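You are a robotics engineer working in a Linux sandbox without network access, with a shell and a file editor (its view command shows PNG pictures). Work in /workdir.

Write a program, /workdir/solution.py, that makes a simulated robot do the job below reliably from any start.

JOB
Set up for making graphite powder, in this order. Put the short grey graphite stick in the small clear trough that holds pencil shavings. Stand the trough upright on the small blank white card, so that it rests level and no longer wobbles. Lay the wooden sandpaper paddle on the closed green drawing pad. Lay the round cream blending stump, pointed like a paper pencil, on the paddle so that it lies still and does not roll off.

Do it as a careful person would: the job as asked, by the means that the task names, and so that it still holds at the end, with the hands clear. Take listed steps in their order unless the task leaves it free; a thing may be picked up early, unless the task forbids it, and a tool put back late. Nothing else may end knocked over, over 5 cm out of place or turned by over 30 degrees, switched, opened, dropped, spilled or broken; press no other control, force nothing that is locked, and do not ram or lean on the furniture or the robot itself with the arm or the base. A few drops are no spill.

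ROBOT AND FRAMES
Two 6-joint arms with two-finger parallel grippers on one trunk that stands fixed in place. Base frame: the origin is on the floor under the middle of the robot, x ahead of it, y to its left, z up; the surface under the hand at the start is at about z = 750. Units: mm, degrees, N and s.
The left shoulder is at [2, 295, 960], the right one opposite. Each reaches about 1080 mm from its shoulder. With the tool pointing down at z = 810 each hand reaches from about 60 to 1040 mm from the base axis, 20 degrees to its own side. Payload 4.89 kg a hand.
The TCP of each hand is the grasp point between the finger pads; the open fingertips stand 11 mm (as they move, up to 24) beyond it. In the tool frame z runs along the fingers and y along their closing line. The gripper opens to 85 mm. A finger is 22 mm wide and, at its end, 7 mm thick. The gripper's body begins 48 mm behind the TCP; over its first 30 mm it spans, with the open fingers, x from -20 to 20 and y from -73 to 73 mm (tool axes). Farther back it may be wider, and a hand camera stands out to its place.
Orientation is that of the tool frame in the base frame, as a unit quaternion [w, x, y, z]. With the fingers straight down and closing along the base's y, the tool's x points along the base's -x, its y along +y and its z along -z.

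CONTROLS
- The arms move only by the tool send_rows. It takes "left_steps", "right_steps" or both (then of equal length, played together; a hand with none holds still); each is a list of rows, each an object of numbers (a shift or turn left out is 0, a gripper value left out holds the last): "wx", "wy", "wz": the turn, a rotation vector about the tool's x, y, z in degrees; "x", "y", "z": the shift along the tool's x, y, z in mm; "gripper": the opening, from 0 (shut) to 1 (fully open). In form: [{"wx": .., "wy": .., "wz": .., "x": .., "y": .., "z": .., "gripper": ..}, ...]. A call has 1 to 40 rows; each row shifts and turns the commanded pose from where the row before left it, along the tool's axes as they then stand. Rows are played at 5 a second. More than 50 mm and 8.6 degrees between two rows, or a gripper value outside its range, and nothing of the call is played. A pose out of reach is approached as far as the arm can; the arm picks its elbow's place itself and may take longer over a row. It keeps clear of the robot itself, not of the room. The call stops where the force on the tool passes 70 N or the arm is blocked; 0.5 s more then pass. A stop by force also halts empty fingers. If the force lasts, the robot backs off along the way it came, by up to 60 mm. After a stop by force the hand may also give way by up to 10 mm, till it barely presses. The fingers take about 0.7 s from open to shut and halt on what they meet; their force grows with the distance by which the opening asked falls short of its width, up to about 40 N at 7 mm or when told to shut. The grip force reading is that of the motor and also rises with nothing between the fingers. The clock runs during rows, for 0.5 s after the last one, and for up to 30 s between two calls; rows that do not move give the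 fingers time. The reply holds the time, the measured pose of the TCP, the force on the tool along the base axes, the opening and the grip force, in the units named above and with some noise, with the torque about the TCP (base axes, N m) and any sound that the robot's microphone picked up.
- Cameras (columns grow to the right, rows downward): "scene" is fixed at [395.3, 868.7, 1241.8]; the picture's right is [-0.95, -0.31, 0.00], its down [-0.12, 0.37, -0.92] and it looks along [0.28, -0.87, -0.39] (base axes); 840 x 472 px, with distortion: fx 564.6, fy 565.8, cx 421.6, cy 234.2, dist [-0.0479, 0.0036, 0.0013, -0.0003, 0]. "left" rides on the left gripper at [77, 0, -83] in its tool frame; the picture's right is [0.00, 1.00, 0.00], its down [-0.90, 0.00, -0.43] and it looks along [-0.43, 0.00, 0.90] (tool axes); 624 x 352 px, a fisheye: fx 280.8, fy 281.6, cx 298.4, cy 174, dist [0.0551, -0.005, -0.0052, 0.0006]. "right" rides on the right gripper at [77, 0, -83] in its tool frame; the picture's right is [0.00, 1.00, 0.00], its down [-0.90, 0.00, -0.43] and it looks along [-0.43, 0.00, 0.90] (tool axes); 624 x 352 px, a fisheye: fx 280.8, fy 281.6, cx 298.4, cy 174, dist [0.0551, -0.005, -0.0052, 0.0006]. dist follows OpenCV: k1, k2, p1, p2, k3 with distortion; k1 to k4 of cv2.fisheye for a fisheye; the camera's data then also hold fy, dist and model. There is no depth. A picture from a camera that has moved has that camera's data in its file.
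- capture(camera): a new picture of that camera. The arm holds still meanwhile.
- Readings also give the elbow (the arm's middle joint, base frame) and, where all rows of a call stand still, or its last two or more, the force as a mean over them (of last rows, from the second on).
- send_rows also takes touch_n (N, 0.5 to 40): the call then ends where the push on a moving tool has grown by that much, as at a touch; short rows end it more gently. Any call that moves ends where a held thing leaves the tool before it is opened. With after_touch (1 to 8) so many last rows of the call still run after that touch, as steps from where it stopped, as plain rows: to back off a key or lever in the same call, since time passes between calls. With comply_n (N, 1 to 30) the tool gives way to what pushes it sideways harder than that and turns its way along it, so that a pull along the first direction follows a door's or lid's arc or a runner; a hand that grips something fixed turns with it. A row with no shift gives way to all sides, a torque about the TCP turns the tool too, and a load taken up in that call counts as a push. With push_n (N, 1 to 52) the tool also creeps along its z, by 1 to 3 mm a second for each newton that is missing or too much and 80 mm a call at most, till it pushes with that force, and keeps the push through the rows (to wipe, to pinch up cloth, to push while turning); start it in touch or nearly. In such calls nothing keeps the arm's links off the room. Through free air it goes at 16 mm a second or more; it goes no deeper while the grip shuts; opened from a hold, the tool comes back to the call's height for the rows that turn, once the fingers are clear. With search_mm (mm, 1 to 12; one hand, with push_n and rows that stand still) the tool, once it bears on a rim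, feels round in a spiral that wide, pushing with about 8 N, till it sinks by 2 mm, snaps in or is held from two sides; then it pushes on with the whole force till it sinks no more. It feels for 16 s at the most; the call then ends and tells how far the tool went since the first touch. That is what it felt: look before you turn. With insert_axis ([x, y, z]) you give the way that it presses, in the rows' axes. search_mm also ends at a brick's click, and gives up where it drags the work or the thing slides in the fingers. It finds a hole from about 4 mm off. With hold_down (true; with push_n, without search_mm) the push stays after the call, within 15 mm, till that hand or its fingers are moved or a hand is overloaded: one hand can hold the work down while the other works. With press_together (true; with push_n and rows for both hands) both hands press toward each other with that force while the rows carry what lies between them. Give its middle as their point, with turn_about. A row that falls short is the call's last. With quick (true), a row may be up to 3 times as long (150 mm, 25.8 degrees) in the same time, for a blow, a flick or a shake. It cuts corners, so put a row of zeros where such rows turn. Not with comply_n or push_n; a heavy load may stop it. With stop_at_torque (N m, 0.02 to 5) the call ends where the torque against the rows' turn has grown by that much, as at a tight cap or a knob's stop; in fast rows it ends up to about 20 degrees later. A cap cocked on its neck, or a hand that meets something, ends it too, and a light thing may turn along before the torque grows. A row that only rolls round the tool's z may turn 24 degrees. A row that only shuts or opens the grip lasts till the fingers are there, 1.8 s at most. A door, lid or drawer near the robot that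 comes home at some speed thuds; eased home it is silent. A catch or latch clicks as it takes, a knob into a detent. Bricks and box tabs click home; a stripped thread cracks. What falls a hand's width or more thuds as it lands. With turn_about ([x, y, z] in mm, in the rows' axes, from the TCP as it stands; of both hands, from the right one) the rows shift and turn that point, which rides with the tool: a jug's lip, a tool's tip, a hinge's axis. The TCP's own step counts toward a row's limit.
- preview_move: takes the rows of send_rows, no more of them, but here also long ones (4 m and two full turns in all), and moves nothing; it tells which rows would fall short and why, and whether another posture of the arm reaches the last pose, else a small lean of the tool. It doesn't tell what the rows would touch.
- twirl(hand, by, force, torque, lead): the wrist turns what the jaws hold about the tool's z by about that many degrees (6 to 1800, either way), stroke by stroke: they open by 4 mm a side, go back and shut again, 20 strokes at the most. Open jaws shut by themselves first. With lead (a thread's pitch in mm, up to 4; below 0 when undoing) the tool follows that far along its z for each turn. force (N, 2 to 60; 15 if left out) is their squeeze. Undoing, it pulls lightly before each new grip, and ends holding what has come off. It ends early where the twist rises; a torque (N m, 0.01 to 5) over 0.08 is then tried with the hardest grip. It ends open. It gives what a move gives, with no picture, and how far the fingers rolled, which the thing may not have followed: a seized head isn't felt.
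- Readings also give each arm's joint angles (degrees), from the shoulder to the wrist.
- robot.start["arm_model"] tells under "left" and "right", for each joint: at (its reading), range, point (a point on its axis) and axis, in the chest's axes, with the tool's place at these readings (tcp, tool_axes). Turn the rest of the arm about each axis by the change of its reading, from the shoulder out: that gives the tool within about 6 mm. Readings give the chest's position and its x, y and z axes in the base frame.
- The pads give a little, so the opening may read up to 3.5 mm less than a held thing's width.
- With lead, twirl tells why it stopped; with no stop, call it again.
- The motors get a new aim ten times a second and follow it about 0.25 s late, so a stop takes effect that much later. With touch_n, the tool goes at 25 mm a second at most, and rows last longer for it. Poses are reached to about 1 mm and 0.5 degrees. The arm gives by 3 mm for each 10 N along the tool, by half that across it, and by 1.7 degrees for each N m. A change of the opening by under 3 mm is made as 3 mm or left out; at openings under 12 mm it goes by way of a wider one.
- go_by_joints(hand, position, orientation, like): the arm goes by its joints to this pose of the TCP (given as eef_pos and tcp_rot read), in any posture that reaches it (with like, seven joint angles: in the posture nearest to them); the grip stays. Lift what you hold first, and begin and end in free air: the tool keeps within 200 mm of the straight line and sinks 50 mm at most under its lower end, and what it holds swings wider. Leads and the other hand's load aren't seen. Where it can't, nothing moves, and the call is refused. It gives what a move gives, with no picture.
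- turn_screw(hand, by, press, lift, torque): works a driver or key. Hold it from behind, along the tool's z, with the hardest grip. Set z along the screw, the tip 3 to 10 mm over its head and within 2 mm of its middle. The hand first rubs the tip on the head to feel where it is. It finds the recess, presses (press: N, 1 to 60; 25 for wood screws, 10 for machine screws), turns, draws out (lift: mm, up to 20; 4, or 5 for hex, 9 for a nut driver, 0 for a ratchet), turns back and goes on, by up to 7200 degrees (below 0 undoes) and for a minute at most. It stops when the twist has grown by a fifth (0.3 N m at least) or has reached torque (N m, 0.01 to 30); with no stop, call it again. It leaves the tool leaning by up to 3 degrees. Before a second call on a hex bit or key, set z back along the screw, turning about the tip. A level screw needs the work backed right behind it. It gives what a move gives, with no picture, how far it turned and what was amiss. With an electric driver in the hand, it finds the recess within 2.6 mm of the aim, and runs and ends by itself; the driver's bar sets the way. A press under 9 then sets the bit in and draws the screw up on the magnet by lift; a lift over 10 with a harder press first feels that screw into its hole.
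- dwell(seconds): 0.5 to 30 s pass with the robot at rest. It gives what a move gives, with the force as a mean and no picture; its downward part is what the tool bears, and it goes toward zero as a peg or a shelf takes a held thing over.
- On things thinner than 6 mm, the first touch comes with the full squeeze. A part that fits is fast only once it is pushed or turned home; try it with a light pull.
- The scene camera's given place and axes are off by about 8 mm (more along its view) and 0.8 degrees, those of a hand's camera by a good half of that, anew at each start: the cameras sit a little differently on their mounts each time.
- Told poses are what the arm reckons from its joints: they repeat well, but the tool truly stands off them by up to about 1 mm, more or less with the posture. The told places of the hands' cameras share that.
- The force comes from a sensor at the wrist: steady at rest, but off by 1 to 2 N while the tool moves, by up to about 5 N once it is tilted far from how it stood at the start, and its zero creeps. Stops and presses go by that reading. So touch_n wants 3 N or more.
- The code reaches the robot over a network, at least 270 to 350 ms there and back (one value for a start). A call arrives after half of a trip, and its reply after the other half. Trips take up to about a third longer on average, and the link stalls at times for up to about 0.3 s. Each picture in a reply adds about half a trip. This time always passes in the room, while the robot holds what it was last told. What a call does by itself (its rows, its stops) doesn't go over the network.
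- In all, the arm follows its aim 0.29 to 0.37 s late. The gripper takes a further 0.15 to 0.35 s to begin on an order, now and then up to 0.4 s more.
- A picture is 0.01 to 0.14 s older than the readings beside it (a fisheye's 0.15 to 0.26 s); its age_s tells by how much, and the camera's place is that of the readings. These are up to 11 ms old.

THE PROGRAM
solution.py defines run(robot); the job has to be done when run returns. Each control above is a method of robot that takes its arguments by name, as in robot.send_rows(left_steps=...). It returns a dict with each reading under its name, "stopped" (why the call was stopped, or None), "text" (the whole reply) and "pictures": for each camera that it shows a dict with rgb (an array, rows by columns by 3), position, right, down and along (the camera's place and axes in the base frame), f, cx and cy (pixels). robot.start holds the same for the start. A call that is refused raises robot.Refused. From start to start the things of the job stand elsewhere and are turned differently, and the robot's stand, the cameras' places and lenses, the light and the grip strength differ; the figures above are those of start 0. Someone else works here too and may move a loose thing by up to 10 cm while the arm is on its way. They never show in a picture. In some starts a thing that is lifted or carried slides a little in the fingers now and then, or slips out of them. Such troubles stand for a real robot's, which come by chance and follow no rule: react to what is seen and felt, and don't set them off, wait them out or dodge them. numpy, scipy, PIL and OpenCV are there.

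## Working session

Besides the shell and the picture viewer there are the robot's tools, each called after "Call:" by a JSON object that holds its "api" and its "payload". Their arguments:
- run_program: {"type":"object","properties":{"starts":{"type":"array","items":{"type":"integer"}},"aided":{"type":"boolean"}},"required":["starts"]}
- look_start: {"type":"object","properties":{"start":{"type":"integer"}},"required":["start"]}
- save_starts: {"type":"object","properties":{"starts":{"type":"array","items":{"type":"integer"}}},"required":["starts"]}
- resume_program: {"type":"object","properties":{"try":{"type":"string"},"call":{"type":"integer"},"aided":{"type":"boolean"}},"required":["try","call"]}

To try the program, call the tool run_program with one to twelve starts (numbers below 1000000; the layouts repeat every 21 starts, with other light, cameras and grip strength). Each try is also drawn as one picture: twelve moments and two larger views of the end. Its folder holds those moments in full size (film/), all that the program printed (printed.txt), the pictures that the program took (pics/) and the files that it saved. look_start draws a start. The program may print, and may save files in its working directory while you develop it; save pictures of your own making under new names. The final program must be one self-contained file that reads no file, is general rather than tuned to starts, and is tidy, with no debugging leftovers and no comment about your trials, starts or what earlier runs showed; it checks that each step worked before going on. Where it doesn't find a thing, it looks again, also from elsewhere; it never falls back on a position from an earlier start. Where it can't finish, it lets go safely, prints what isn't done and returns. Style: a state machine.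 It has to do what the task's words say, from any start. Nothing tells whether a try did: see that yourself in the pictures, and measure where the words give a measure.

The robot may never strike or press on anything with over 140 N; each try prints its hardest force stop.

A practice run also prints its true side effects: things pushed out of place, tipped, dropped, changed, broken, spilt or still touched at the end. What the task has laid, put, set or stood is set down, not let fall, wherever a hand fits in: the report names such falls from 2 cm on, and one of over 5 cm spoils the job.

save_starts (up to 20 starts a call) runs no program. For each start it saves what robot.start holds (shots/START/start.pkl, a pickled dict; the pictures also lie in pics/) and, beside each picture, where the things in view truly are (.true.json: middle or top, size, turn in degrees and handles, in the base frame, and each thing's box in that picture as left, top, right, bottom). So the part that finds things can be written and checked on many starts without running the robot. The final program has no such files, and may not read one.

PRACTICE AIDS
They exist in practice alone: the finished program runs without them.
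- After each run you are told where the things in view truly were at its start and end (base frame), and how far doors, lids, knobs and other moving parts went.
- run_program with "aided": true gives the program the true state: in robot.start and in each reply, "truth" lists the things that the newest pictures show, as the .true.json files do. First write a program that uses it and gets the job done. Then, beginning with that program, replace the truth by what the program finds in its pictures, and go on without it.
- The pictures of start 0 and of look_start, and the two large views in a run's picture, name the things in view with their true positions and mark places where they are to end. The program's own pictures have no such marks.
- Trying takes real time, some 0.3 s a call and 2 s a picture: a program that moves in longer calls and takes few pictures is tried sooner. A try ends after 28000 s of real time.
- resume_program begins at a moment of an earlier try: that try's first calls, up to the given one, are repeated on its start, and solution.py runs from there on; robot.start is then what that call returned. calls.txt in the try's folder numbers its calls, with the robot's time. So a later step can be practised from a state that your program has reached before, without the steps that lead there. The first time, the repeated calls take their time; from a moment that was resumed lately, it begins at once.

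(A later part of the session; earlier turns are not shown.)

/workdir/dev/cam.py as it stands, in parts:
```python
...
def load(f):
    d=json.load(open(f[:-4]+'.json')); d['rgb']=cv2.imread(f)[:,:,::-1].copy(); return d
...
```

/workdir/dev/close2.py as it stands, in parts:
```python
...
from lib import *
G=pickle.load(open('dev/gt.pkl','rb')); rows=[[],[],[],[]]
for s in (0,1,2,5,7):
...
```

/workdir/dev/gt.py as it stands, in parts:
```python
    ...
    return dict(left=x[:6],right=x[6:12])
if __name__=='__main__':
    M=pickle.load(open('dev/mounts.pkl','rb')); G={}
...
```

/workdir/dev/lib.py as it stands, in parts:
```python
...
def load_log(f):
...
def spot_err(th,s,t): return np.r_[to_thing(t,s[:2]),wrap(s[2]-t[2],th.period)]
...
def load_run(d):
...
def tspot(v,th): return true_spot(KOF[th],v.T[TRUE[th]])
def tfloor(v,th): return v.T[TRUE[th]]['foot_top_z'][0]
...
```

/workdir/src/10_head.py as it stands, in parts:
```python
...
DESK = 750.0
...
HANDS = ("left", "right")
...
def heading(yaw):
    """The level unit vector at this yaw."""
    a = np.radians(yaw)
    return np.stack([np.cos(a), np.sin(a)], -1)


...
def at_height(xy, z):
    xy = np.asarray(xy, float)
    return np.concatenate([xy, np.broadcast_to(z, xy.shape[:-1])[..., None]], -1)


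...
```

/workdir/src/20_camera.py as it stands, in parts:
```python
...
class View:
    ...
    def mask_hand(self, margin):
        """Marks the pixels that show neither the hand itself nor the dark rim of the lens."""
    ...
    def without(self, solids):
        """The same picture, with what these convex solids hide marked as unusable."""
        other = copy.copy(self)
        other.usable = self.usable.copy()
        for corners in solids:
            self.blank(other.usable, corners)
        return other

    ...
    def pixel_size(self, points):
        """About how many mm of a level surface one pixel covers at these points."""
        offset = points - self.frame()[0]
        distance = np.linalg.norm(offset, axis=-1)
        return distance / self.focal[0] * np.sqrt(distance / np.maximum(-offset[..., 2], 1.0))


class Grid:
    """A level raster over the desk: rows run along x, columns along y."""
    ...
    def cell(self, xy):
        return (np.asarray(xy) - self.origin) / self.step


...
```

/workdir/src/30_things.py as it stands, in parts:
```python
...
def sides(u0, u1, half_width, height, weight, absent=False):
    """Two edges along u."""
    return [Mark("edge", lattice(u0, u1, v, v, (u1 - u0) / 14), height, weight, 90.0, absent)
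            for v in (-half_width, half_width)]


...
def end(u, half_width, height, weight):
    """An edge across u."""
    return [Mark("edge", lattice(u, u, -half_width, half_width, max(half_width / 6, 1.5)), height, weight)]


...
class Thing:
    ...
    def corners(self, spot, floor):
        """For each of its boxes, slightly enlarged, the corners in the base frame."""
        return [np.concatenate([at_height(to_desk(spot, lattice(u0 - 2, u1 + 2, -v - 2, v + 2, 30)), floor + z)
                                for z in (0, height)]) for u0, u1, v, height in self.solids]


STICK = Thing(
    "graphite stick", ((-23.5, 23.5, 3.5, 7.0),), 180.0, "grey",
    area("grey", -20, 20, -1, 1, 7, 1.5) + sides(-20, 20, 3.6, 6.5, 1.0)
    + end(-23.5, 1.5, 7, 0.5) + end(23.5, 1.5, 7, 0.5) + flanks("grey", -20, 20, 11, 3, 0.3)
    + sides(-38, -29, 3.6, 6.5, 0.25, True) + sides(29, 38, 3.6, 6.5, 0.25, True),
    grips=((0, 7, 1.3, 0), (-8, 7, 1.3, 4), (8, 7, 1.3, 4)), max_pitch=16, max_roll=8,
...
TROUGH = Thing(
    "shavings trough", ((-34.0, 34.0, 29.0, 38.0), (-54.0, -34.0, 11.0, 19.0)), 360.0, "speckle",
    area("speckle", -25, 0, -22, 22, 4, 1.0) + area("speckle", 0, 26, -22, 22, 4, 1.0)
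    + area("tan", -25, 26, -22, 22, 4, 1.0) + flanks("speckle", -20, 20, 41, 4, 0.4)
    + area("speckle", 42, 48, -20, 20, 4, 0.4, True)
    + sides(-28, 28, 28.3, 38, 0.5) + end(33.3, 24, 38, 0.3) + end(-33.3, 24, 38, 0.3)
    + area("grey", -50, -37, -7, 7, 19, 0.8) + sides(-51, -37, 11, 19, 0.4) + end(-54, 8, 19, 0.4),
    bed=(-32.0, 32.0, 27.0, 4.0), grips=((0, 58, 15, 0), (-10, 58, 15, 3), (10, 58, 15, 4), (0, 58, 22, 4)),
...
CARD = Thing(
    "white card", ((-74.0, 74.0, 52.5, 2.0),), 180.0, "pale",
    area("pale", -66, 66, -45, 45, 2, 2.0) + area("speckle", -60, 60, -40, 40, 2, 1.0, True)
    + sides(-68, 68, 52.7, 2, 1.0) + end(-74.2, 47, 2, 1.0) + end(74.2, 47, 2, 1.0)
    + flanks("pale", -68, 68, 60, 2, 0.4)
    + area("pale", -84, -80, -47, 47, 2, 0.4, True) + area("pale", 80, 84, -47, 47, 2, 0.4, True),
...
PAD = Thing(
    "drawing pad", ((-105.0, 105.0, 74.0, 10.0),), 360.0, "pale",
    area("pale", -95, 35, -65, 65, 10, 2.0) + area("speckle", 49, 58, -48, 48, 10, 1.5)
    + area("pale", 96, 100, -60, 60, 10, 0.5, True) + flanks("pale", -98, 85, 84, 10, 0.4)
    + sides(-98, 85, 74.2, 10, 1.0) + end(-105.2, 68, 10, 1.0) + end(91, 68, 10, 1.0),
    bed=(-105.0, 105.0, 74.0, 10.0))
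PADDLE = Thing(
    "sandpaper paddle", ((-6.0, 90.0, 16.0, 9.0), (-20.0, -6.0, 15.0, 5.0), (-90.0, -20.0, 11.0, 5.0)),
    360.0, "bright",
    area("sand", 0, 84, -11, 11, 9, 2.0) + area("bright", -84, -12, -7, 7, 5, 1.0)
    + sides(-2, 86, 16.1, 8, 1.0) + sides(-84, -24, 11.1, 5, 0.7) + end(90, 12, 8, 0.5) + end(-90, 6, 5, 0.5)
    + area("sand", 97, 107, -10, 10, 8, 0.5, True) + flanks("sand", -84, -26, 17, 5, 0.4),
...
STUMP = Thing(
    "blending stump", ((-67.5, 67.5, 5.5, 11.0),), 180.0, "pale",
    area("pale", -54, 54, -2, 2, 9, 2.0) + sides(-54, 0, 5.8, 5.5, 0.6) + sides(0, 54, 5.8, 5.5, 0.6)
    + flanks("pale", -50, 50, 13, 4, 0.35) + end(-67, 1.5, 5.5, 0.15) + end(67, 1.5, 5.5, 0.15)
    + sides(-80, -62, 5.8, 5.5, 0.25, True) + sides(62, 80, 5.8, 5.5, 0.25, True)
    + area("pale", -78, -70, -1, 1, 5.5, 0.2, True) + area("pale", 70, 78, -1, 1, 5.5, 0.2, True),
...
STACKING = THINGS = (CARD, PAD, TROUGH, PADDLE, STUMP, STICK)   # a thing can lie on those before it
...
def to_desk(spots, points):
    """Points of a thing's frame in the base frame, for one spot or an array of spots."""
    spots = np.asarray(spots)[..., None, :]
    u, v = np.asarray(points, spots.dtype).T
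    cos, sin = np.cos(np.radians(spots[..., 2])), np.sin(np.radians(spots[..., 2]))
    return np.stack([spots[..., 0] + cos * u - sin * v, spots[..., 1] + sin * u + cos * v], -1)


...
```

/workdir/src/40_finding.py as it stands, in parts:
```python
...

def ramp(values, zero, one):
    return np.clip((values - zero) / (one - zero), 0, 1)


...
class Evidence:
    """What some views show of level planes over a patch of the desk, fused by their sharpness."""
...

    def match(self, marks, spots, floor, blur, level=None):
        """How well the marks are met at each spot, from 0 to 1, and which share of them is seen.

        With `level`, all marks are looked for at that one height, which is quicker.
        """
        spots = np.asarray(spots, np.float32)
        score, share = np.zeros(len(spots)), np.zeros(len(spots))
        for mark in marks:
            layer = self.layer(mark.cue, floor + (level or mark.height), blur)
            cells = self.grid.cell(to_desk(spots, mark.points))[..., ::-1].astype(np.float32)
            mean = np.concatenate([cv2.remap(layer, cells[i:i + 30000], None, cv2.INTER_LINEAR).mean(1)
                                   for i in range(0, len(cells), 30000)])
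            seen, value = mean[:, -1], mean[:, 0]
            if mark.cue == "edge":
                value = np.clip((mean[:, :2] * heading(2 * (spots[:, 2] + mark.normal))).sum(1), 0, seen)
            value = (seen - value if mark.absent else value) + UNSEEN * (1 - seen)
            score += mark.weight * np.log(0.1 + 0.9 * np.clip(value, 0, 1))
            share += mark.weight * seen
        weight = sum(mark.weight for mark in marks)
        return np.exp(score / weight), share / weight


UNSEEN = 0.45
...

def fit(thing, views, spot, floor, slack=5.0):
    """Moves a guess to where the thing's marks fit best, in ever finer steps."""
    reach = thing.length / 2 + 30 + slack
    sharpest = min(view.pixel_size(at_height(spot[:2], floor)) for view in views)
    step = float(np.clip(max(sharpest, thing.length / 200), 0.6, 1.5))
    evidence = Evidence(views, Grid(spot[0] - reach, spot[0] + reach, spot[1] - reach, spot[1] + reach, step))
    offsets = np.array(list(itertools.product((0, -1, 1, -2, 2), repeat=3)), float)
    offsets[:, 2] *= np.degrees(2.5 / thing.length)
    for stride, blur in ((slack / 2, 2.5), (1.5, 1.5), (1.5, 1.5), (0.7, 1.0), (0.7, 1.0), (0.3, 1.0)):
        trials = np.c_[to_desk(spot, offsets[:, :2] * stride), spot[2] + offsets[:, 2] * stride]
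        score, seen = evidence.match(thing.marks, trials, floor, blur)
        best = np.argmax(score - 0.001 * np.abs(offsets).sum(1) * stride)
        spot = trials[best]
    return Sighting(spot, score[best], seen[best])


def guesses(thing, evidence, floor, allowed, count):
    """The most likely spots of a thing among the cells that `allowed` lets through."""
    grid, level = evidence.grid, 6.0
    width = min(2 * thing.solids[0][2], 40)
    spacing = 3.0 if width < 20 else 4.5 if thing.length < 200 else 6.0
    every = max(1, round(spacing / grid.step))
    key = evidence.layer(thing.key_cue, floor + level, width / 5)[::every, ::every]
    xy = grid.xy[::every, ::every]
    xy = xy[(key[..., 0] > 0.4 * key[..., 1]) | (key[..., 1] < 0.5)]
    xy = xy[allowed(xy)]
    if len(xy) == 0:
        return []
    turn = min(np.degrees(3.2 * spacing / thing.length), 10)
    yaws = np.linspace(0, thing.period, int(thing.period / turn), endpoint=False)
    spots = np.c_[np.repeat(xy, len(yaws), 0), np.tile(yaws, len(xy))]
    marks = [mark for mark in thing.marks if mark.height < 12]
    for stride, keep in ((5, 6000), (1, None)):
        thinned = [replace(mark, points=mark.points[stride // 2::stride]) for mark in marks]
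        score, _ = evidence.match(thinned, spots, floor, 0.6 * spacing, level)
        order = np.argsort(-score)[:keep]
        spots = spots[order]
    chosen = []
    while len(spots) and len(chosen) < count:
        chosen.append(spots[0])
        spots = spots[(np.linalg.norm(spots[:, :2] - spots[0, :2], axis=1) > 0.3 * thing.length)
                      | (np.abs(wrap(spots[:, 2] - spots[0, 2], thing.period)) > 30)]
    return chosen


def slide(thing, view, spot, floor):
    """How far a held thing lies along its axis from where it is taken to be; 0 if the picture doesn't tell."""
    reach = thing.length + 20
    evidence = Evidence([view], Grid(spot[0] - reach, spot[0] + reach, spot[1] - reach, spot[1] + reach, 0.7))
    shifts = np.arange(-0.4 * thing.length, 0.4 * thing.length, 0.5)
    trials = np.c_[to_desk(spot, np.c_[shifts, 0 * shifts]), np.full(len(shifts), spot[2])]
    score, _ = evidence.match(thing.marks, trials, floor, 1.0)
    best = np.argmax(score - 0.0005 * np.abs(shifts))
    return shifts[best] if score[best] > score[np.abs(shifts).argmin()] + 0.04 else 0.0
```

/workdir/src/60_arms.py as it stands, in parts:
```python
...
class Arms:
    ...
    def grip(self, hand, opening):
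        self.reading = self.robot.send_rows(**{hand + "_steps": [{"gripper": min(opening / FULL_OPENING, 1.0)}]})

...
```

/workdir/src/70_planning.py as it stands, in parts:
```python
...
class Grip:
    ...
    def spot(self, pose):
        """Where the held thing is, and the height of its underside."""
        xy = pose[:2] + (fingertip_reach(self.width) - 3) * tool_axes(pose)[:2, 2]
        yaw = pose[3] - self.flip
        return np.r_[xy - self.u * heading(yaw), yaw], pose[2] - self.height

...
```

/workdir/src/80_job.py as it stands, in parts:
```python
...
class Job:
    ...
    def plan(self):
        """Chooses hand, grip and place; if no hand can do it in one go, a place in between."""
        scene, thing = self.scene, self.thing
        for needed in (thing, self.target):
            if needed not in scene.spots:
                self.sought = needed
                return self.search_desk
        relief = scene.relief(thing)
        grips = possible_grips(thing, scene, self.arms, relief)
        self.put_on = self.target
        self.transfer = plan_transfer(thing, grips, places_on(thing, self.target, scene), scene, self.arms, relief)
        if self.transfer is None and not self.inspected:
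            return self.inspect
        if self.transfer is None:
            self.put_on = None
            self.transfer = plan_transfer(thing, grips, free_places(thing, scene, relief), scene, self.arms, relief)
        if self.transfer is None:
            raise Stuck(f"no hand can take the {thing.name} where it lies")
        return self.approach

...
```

View /workdir/view/a.png

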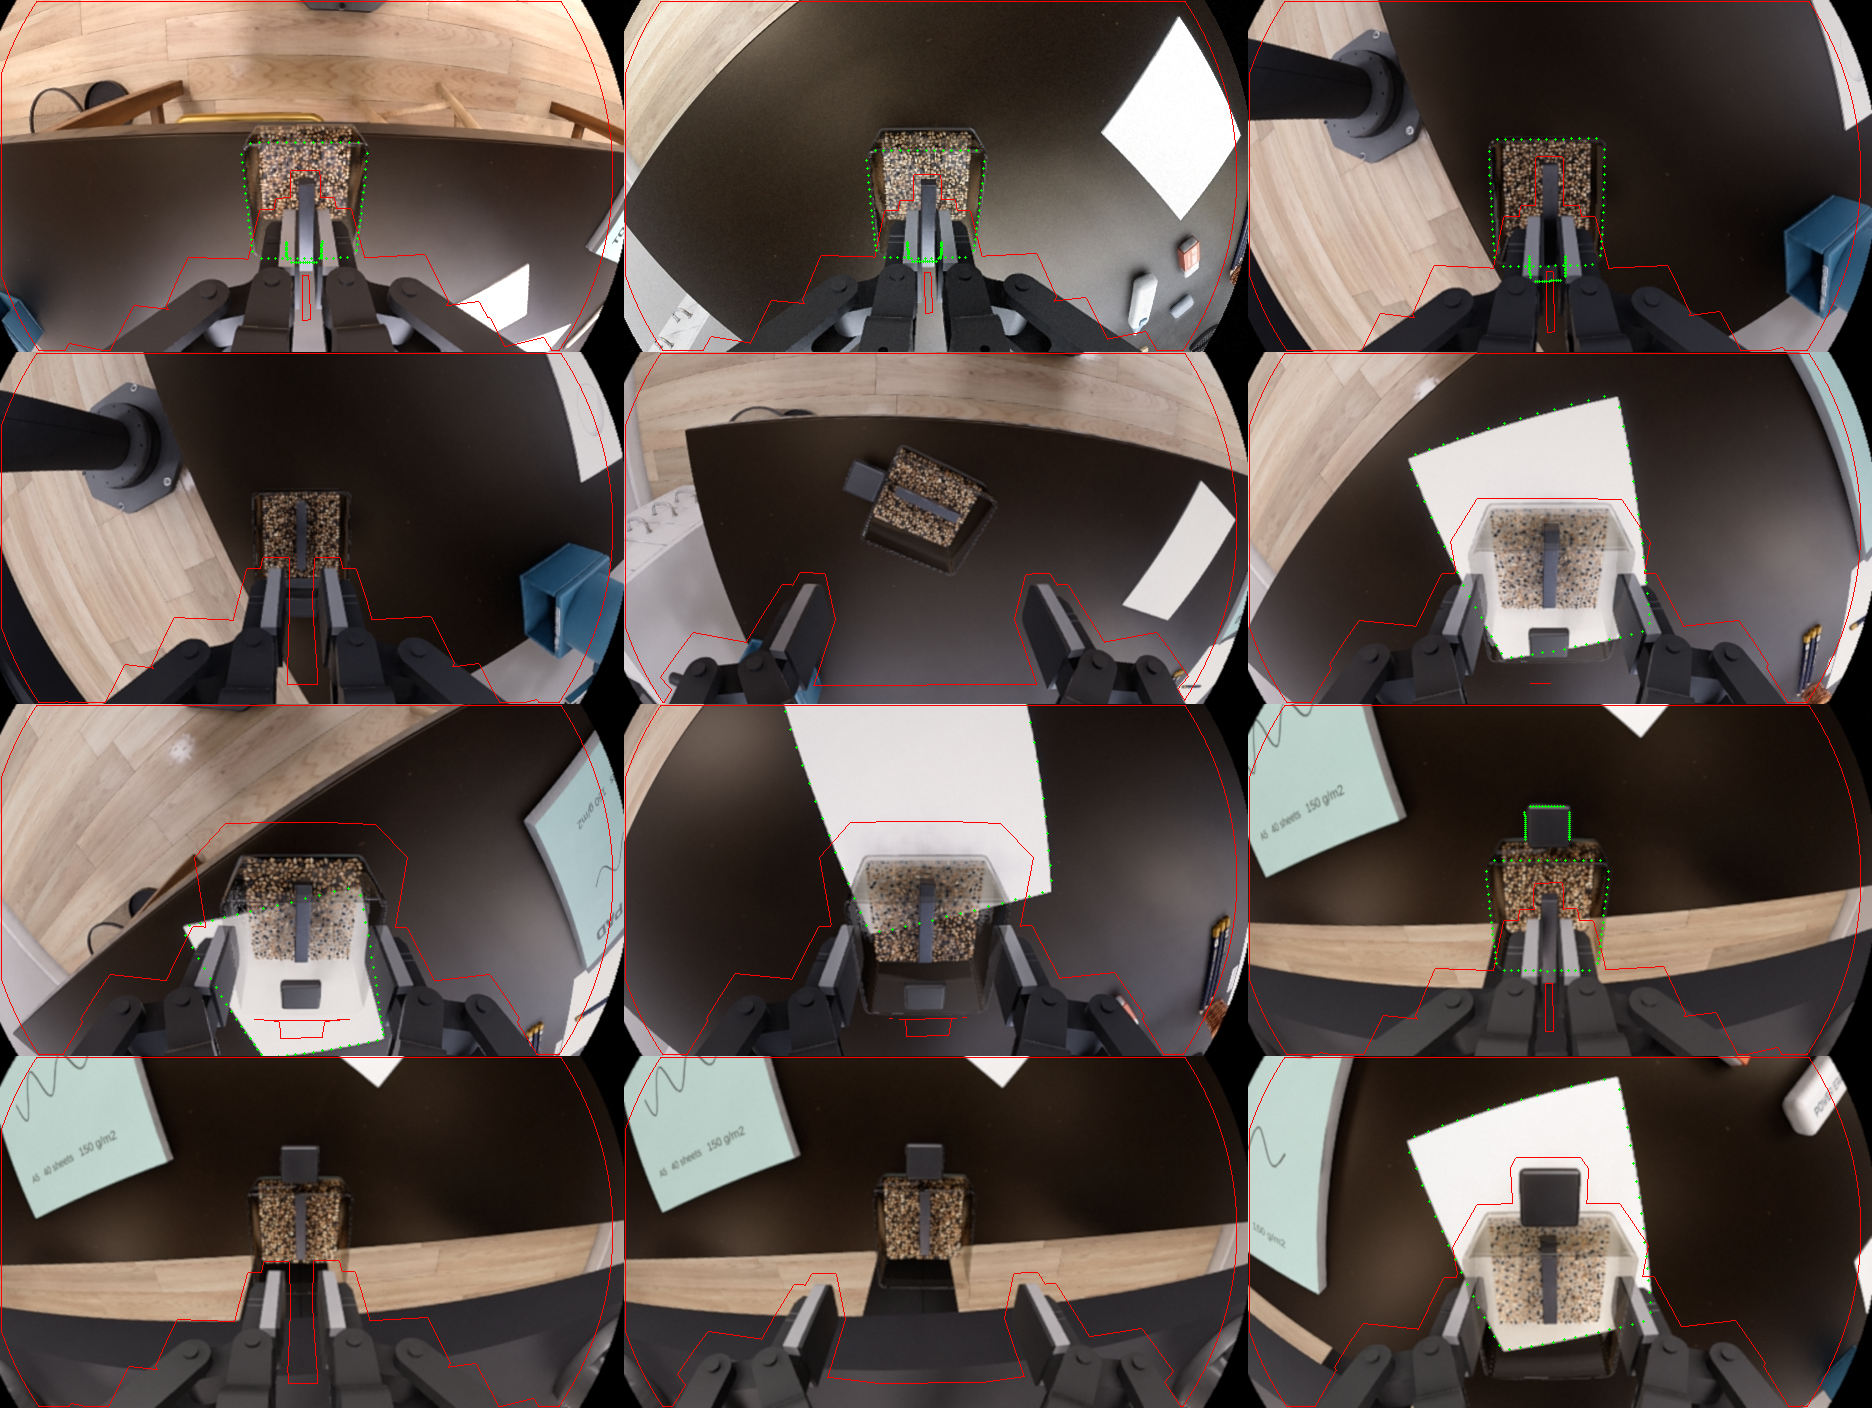

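```bash
cd /workdir; python - <<'E'
def sub(f,a,b):
    s=open(f).read(); assert s.count(a)==1,(f,a,s.count(a)); open(f,'w').write(s.replace(a,b))
F='/workdir/src/40_finding.py'
s=open(F).read()
a=s.index('    def match(self'); b=s.index('def fit(')
s=s[:a]+'''    def agreement(self, mark, spots, z, blur):
        """For each spot: which share of a mark's points agrees with it, and which share is seen."""
        layer = self.layer(mark.cue, z, blur)
        cells = self.grid.cell(to_desk(spots, mark.points))[..., ::-1].astype(np.float32)
        mean = np.concatenate([cv2.remap(layer, cells[i:i + 30000], None, cv2.INTER_LINEAR).mean(1)
                               for i in range(0, len(cells), 30000)])
        value, seen = mean[:, 0], mean[:, -1]
        if mark.cue == "edge":
            value = (mean[:, :2] * heading(2 * (spots[:, 2] + mark.normal))).sum(1)
        value = np.clip(value, 0, seen)
        return seen - value if mark.absent else value, seen

    def match(self, marks, spots, floor, blur, level=None):
        """For each spot, from 0 to 1: a score to rank by, how well the seen marks are met, how much is seen.

        With `level`, all marks are looked for at that one height, which is quicker.
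        """
        spots = np.asarray(spots, np.float32).reshape(-1, 3)
        value, seen = np.moveaxis([self.agreement(mark, spots, floor + (level or mark.height), blur)
                                   for mark in marks], 0, -1)
        weight = np.array([mark.weight for mark in marks])
        weight /= weight.sum()
        score = np.exp(np.log(0.1 + 0.9 * (value + UNSEEN * (1 - seen))) @ weight)
        share = seen @ weight + 1e-6
        quality = np.exp(seen * np.log(0.1 + 0.9 * value / (seen + 1e-6)) @ weight / share)
        return score, quality, share


@dataclass
class Sighting:
    spot: np.ndarray
    score: float
    quality: float
    seen: float


'''+s[b:]
s=s.replace('''def ramp(''','''UNSEEN = 0.5    # what a hidden part of a mark counts for


def ramp(''',1)
s=s.replace("score, seen = evidence.match(thing.marks, trials, floor, blur)","score, quality, seen = evidence.match(thing.marks, trials, floor, blur)")
s=s.replace("Sighting(spot, score[best], seen[best])","Sighting(spot, score[best], quality[best], seen[best])")
s=s.replace("score, _ = evidence.match(thinned, spots, floor, 0.6 * spacing, level)","score = evidence.match(thinned, spots, floor, 0.6 * spacing, level)[0]")
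s=s.replace("score, _ = evidence.match(thing.marks, trials, floor, 1.0)","score = evidence.match(thing.marks, trials, floor, 1.0)[0]")
open(F,'w').write(s)
sub('/workdir/src/30_things.py','''    + sides(-28, 28, 28.3, 38, 0.5) + end(33.3, 24, 38, 0.3) + end(-33.3, 24, 38, 0.3)
''','''    + sides(-28, 28, 28.3, 38, 0.5) + end(33.3, 24, 38, 0.2) + end(-33.3, 24, 38, 0.2)
    + sides(-26, 28, 27, 4, 0.3) + end(32, 22, 4, 0.4) + end(-30.5, 22, 4, 0.3)
''')
E
cat > dev/t_marks.py <<'E'
import sys; sys.path.insert(0,'dev')
from lib import *
def marks(th,views,spot,floor):
    f=fit(th,views,spot,floor,2.0); r=th.length/2+40; st=float(np.clip(max(min(v.pixel_size(at_height(spot[:2],floor)) for v in views),th.length/200),.6,1.5))
    ev=Evidence(views,Grid(spot[0]-r,spot[0]+r,spot[1]-r,spot[1]+r,st))
    out=[ev.agreement(m,np.float32([f.spot]),floor+m.height,1.0) for m in th.marks]
    return 's%.2f q%.2f v%.2f %-18s '%(f.score,f.quality,f.seen,spot_err(th,f.spot,spot).round(1))+' '.join('  --' if s[0]<.25 else '%4.0f'%(100*v[0]/s[0]) for v,s in out)
def head(th): print(th.name.ljust(58),' '.join((('!' if m.absent else '')+m.cue)[:4].rjust(4) for m in th.marks))
if __name__=='__main__':
    G=pickle.load(open('dev/gt.pkl','rb'))
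    runs=[load_run(f'runs/007_start{s}')[0] for s in (0,1,4,6)]
    v6,m6,_=load_log('runs/006_start6/log.pkl')
    for h in HANDS: m6[h][:]=G[6][h]
    T={}
    for v in v6:
        v.mask_hand(1.5); T.update({t['name']:t for t in v.truth}); v.T=dict(T)
    for th in (TROUGH,STICK):
        head(th)
        for s,views in zip((0,1,4,6),runs):
            print(s,'survey'.ljust(16),marks(th,views[:16],tspot(views[15],th),DESK))
            for i,v in list(enumerate(views))[16:22 if s in(0,4) else 18]:
                w=v
                if v.tag=='aim' and v.thing is not th: w=v.without(v.thing.corners(*v.grip.spot(v.pose)))
                if th is TROUGH and v.tag=='approach' and v.thing is STICK: continue
                print(s,(v.tag+' '+v.thing.name[-6:])[:16].ljust(16),marks(th,[w],tspot(v,th),tfloor(v,th)))
        for v in v6:
            if v.tag=='after shavings tray': print(6,v.tag[:16],marks(th,[v],tspot(v,th),tfloor(v,th)))
    for th,tags in ((CARD,['after shavings tray']),(PAD,['after sandpaper lead pointer','over sandpaper lead pointer','wait']),(PADDLE,['after sandpaper lead pointer','over blending stump','wait']),(STUMP,['over blending stump','wait'])):
        head(th)
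        for s,views in zip((0,1,4,6),runs): print(s,'survey'.ljust(16),marks(th,views[:16],tspot(views[15],th),DESK))
        for tag in tags:
            v=[v for v in v6 if v.tag==tag][0]
            w=v.without([b for o in STACKING[STACKING.index(th)+1:] for b in o.corners(tspot(v,o),tfloor(v,o))])
            print(6,tag[:16].ljust(16),marks(th,[w],tspot(v,th),tfloor(v,th)))
E
python dev/t_marks.py
```

```text
shavings trough                                            spec spec  tan !spe !spe !spe edge edge edge edge edge edge edge edge grey edge edge edge
0 survey           s0.72 q0.72 v1.00 [-0.3 -0.   0. ]     99   98  100   88   91   85   24   36   33   29   49   35   55   27   98   67   66   70
0 aim  stick       s0.66 q0.77 v0.51 [-0.3 -0.2  0.5]    100  100   97   97   99  100   45   45   51   --   53   59   53   --   --   --   --   --
0 verify  stick    s0.71 q0.77 v0.73 [-0.7  0.   0. ]     98   99   83   99  100  100   37   34   57   --   58   55   56   33   66   --   --   88
0 search_near  sti s0.73 q0.73 v1.00 [0.3 0.7 0. ]        92   91   85   98  100   59   44   21   51   28   56   49   42   44  100   84   79   95
0 approach trough  s0.75 q0.75 v1.00 [ 0.6 -0.3  0. ]     98   98   93   98  100  100   46   60   24   21   48   47   49   54  100   61   46   51
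0 aim trough       s0.68 q0.70 v0.87 [-1.3 -0.7 -0.7]     88   85   80   97  100  100   33   59    0   31   33   29   61   33  100   55   72   80
1 survey           s0.69 q0.69 v1.00 [ 0.3 -0.7  0. ]     98   97   99   95   72   72   35   25   31   21   42   40   44   30   97   68   64   62
1 aim  stick       s0.65 q0.72 v0.57 [ 2.  -0.7  0.5]    100  100   96   93   99  100   57   34    0   --   34   41   67   --   --   --   --   --
4 survey           s0.73 q0.73 v1.00 [-1.3  0.  -0.7]    100   98  100   79   76   80   31   44   32   19   46   38   70   28   99   64   74   68
4 aim  stick       s0.64 q0.67 v0.73 [-1.  1.  0.]       100  100   96   98   90   --   47   56   --    1   45   31   --   17   50   68   70   85
4 verify  stick    s0.72 q0.74 v0.90 [-0.7  1.   0. ]     98   98   97  100   96   93   43   44   --   17   42   38   47   21   77   71   68   82
4 search_near  sti s0.67 q0.67 v1.00 [ 0.4 -0.3  0. ]     94   92   91   95   96   98   40   18   74   43   42   15    9   23  100   73   80   64
4 approach trough  s0.75 q0.75 v1.00 [-0.3  1.   0. ]     98   97   96  100   96   95   39   50   50   18   47   41   51   34   80   71   71   80
6 survey           s0.68 q0.68 v1.00 [1.3 0.  0. ]        99  100   99   92   97   97   26   30   28   13   47   38   28   36   98   58   44   47
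6 aim  stick       s0.66 q0.74 v0.57 [ 0.3 -0.3  0.5]    100  100  100   88   99  100   37   40   22   --   40   28   62   --   --   --   --   --
6 after shavings t s0.74 q0.74 v1.00 [2.4 0.  0. ]        88   85   93  100  100  100   68   70   14   41   38   42   49   57   52   71   76   75
graphite stick                                             grey edge edge edge edge !gre !gre !edg !edg !edg !edg
0 survey           s0.75 q0.75 v1.00 [ 0.3 -0.   0. ]     83   74   61   32   49   99   91   88   93  100  100
0 approach  stick  s0.75 q0.75 v1.00 [0.7 0.6 0. ]        56   75   74   62   59  100  100   92  100   99   88
0 aim  stick       s0.59 q0.60 v0.40 [ 0.6 -0.3  0.9]     97   13   18   46   --  100  100  100  100   --   --
0 verify  stick    s0.56 q0.55 v0.98 [0.  0.7 1.2]        90   27   20   25   28  100  100  100  100  100  100
0 search_near  sti s0.66 q0.66 v1.00 [1.  0.3 0. ]        99   60   31   25   25  100  100  100  100  100  100
0 approach trough  s0.65 q0.65 v1.00 [ 2.4  0.7 -0.9]     98   45   45   29   30  100  100  100  100   49  100
0 aim trough       s0.58 q1.00 v0.08 [-8.7  0.   0. ]     --   --   --   --   --   --   --  100  100   --   --
1 survey           s0.84 q0.84 v1.00 [-0.3 -0.3 -0.9]     99   78   78   46   51   98  100  100  100  100  100
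1 approach  stick  s0.85 q0.85 v1.00 [0.  0.4 0. ]       100   72   73   64   59  100  100  100  100   98  100
1 aim  stick       s0.60 q0.70 v0.29 [-3.4  0.3  0. ]     --   --   --   47   --   --   --  100   99   --   --
4 survey           s0.86 q0.86 v1.00 [ 0.7 -0.3  0. ]     96   84   77   60   58  100  100   90  100   98  100
4 approach  stick  s0.88 q0.88 v1.00 [ 1.3 -1.   0. ]     99   79   82   64   68  100  100  100  100  100   96
4 aim  stick       s0.61 q0.79 v0.24 [ 0.2 -0.7  0. ]     --   --   --   86   57   --   --   --   --  100   81
4 verify  stick    s0.56 q0.56 v1.00 [-3.4 -0.4 -0.9]     89   34   19   36   17  100  100  100   94  100  100
4 approach  stick  s0.58 q0.91 v0.10 [-2.   2.3  0. ]     --   --   --   --   --   --   --   --   --  100  100
4 search_near  sti s0.62 q0.62 v1.00 [-0.3  0.  -0.9]     97   75   23   37    5  100  100  100  100  100  100
4 approach trough  s0.60 q0.60 v1.00 [ 0.9 -0.7  0. ]     94   27   28   23   47  100  100  100  100  100  100
6 survey           s0.73 q0.73 v1.00 [-1.4 -2.   0. ]     94   72   63   31   23   99   97  100  100   99  100
6 approach  stick  s0.86 q0.86 v1.00 [ 0.4  0.4 -0.9]    100   77   75   70   53  100  100  100  100  100  100
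6 aim  stick       s0.61 q0.78 v0.27 [ 1.  -0.7 -2.1]     --   --   --   57   --   --   --   86  100   --   --
6 after shavings t s0.63 q0.63 v1.00 [-1.3 -0.4  0. ]     97   35   27   17   68  100   99  100  100  100  100
white card                                                 pale !spe edge edge edge edge !pal !pal !pal !pal
0 survey           s0.89 q0.89 v1.00 [ 0.7 -0.   0. ]    100  100   73   83   64   78   99  100  100  100
1 survey           s0.83 q0.83 v1.00 [-0.6  0.   0.3]     99  100   67   65   64   65   90  100   89   99
4 survey           s0.90 q0.90 v1.00 [-0.  -0.7  0.3]    100  100   75   79   78   77  100  100  100  100
6 survey           s0.86 q0.86 v1.00 [ 0.   0.  -0.7]    100  100   63   70   78   67   99  100  100  100
6 after shavings t s0.83 q0.91 v0.78 [-0.3 -0.3 -0.4]    100  100   82   81   80   94  100  100  100  100
drawing pad                                                pale spec !pal !pal !pal edge edge edge edge
0 survey           s0.86 q0.86 v1.00 [-1.   0.  -0.2]    100   98   99  100   98   66   67   68   74
1 survey           s0.61 q0.61 v1.00 [ 4.5 -3.4  0.7]    100   96   32   95   78   34   28   23   47
4 survey           s0.91 q0.91 v1.00 [-0.  -0.4 -0.2]    100   96   81   99   99   79   80   86   86
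6 survey           s0.84 q0.84 v1.00 [-0.7  1.   0.5]    100  100   95   98   98   69   52   60   81
6 after sandpaper  s0.74 q0.84 v0.64 [-0.7  0.3  0.3]     95   69  100   98  100   69   74   92   74
6 over sandpaper l s0.67 q0.77 v0.53 [-0.7  0.3  0.3]     83   53  100  100  100   70   73   --   72
6 wait             s0.71 q0.83 v0.60 [-0.3  0.3  0.5]     98   71   --  100  100   70   72   --   --
sandpaper paddle                                           sand brig edge edge edge edge edge edge !san !san !san
0 survey           s0.87 q0.87 v1.00 [-1.  -1.3 -1. ]     97  100   86   59   81   64   83   79  100  100   98
1 survey           s0.84 q0.84 v1.00 [-0.  -0.3  1. ]     98   99   51   84   70   79   57   79  100   96  100
4 survey           s0.90 q0.90 v1.00 [-1.3 -0.7 -0.3]    100  100   82   77   81   77   70   82  100  100   99
6 survey           s0.84 q0.84 v1.00 [-2.   1.3  0.8]    100   99   72   65   64   66   68   69   99   97   98
6 after sandpaper  s0.86 q0.88 v0.94 [-1.3  0.3  0. ]    100  100   76   68   65   74   99   --  100  100  100
6 over blending st s0.62 q0.82 v0.26 [1.4 0.  0. ]        --  100   65   76   61   74   --   --   --  100  100
6 wait             s0.69 q0.86 v0.46 [-0.3  0.3  0.2]     98  100   82   77   65   77   --   --   --  100  100
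blending stump                                             pale edge edge edge edge !pal !pal edge edge !edg !edg !edg !edg !pal !pal
0 survey           s0.84 q0.84 v1.00 [ 0.7 -1.   0. ]     99   69   78   65   77   91  100   20   38  100   93   98   97   53  100
1 survey           s0.72 q0.72 v1.00 [ 0.1 -5.8  0.5]     78   61   61   50   59   99   76   40    0   85   88   91  100  100   96
4 survey           s0.87 q0.87 v1.00 [-1.  -1.3  0. ]     96   69   82   72   82   95  100   49   36   91   90   96   91  100  100
6 survey           s0.85 q0.85 v1.00 [0.4 0.3 0. ]        99   70   66   71   72  100   98   48   40   89   88   95   95  100  100
6 over blending st s0.64 q0.72 v0.54 [-0.8 -0.6  0.4]     80   58   74   --   --   42   87   30   36   54   84   --   --  100   --
6 wait             s0.82 q0.82 v0.99 [-4.3 -0.7 -0.2]     95   72   78   74   84   68   99   45   69   69  100  100  100  100   11
```

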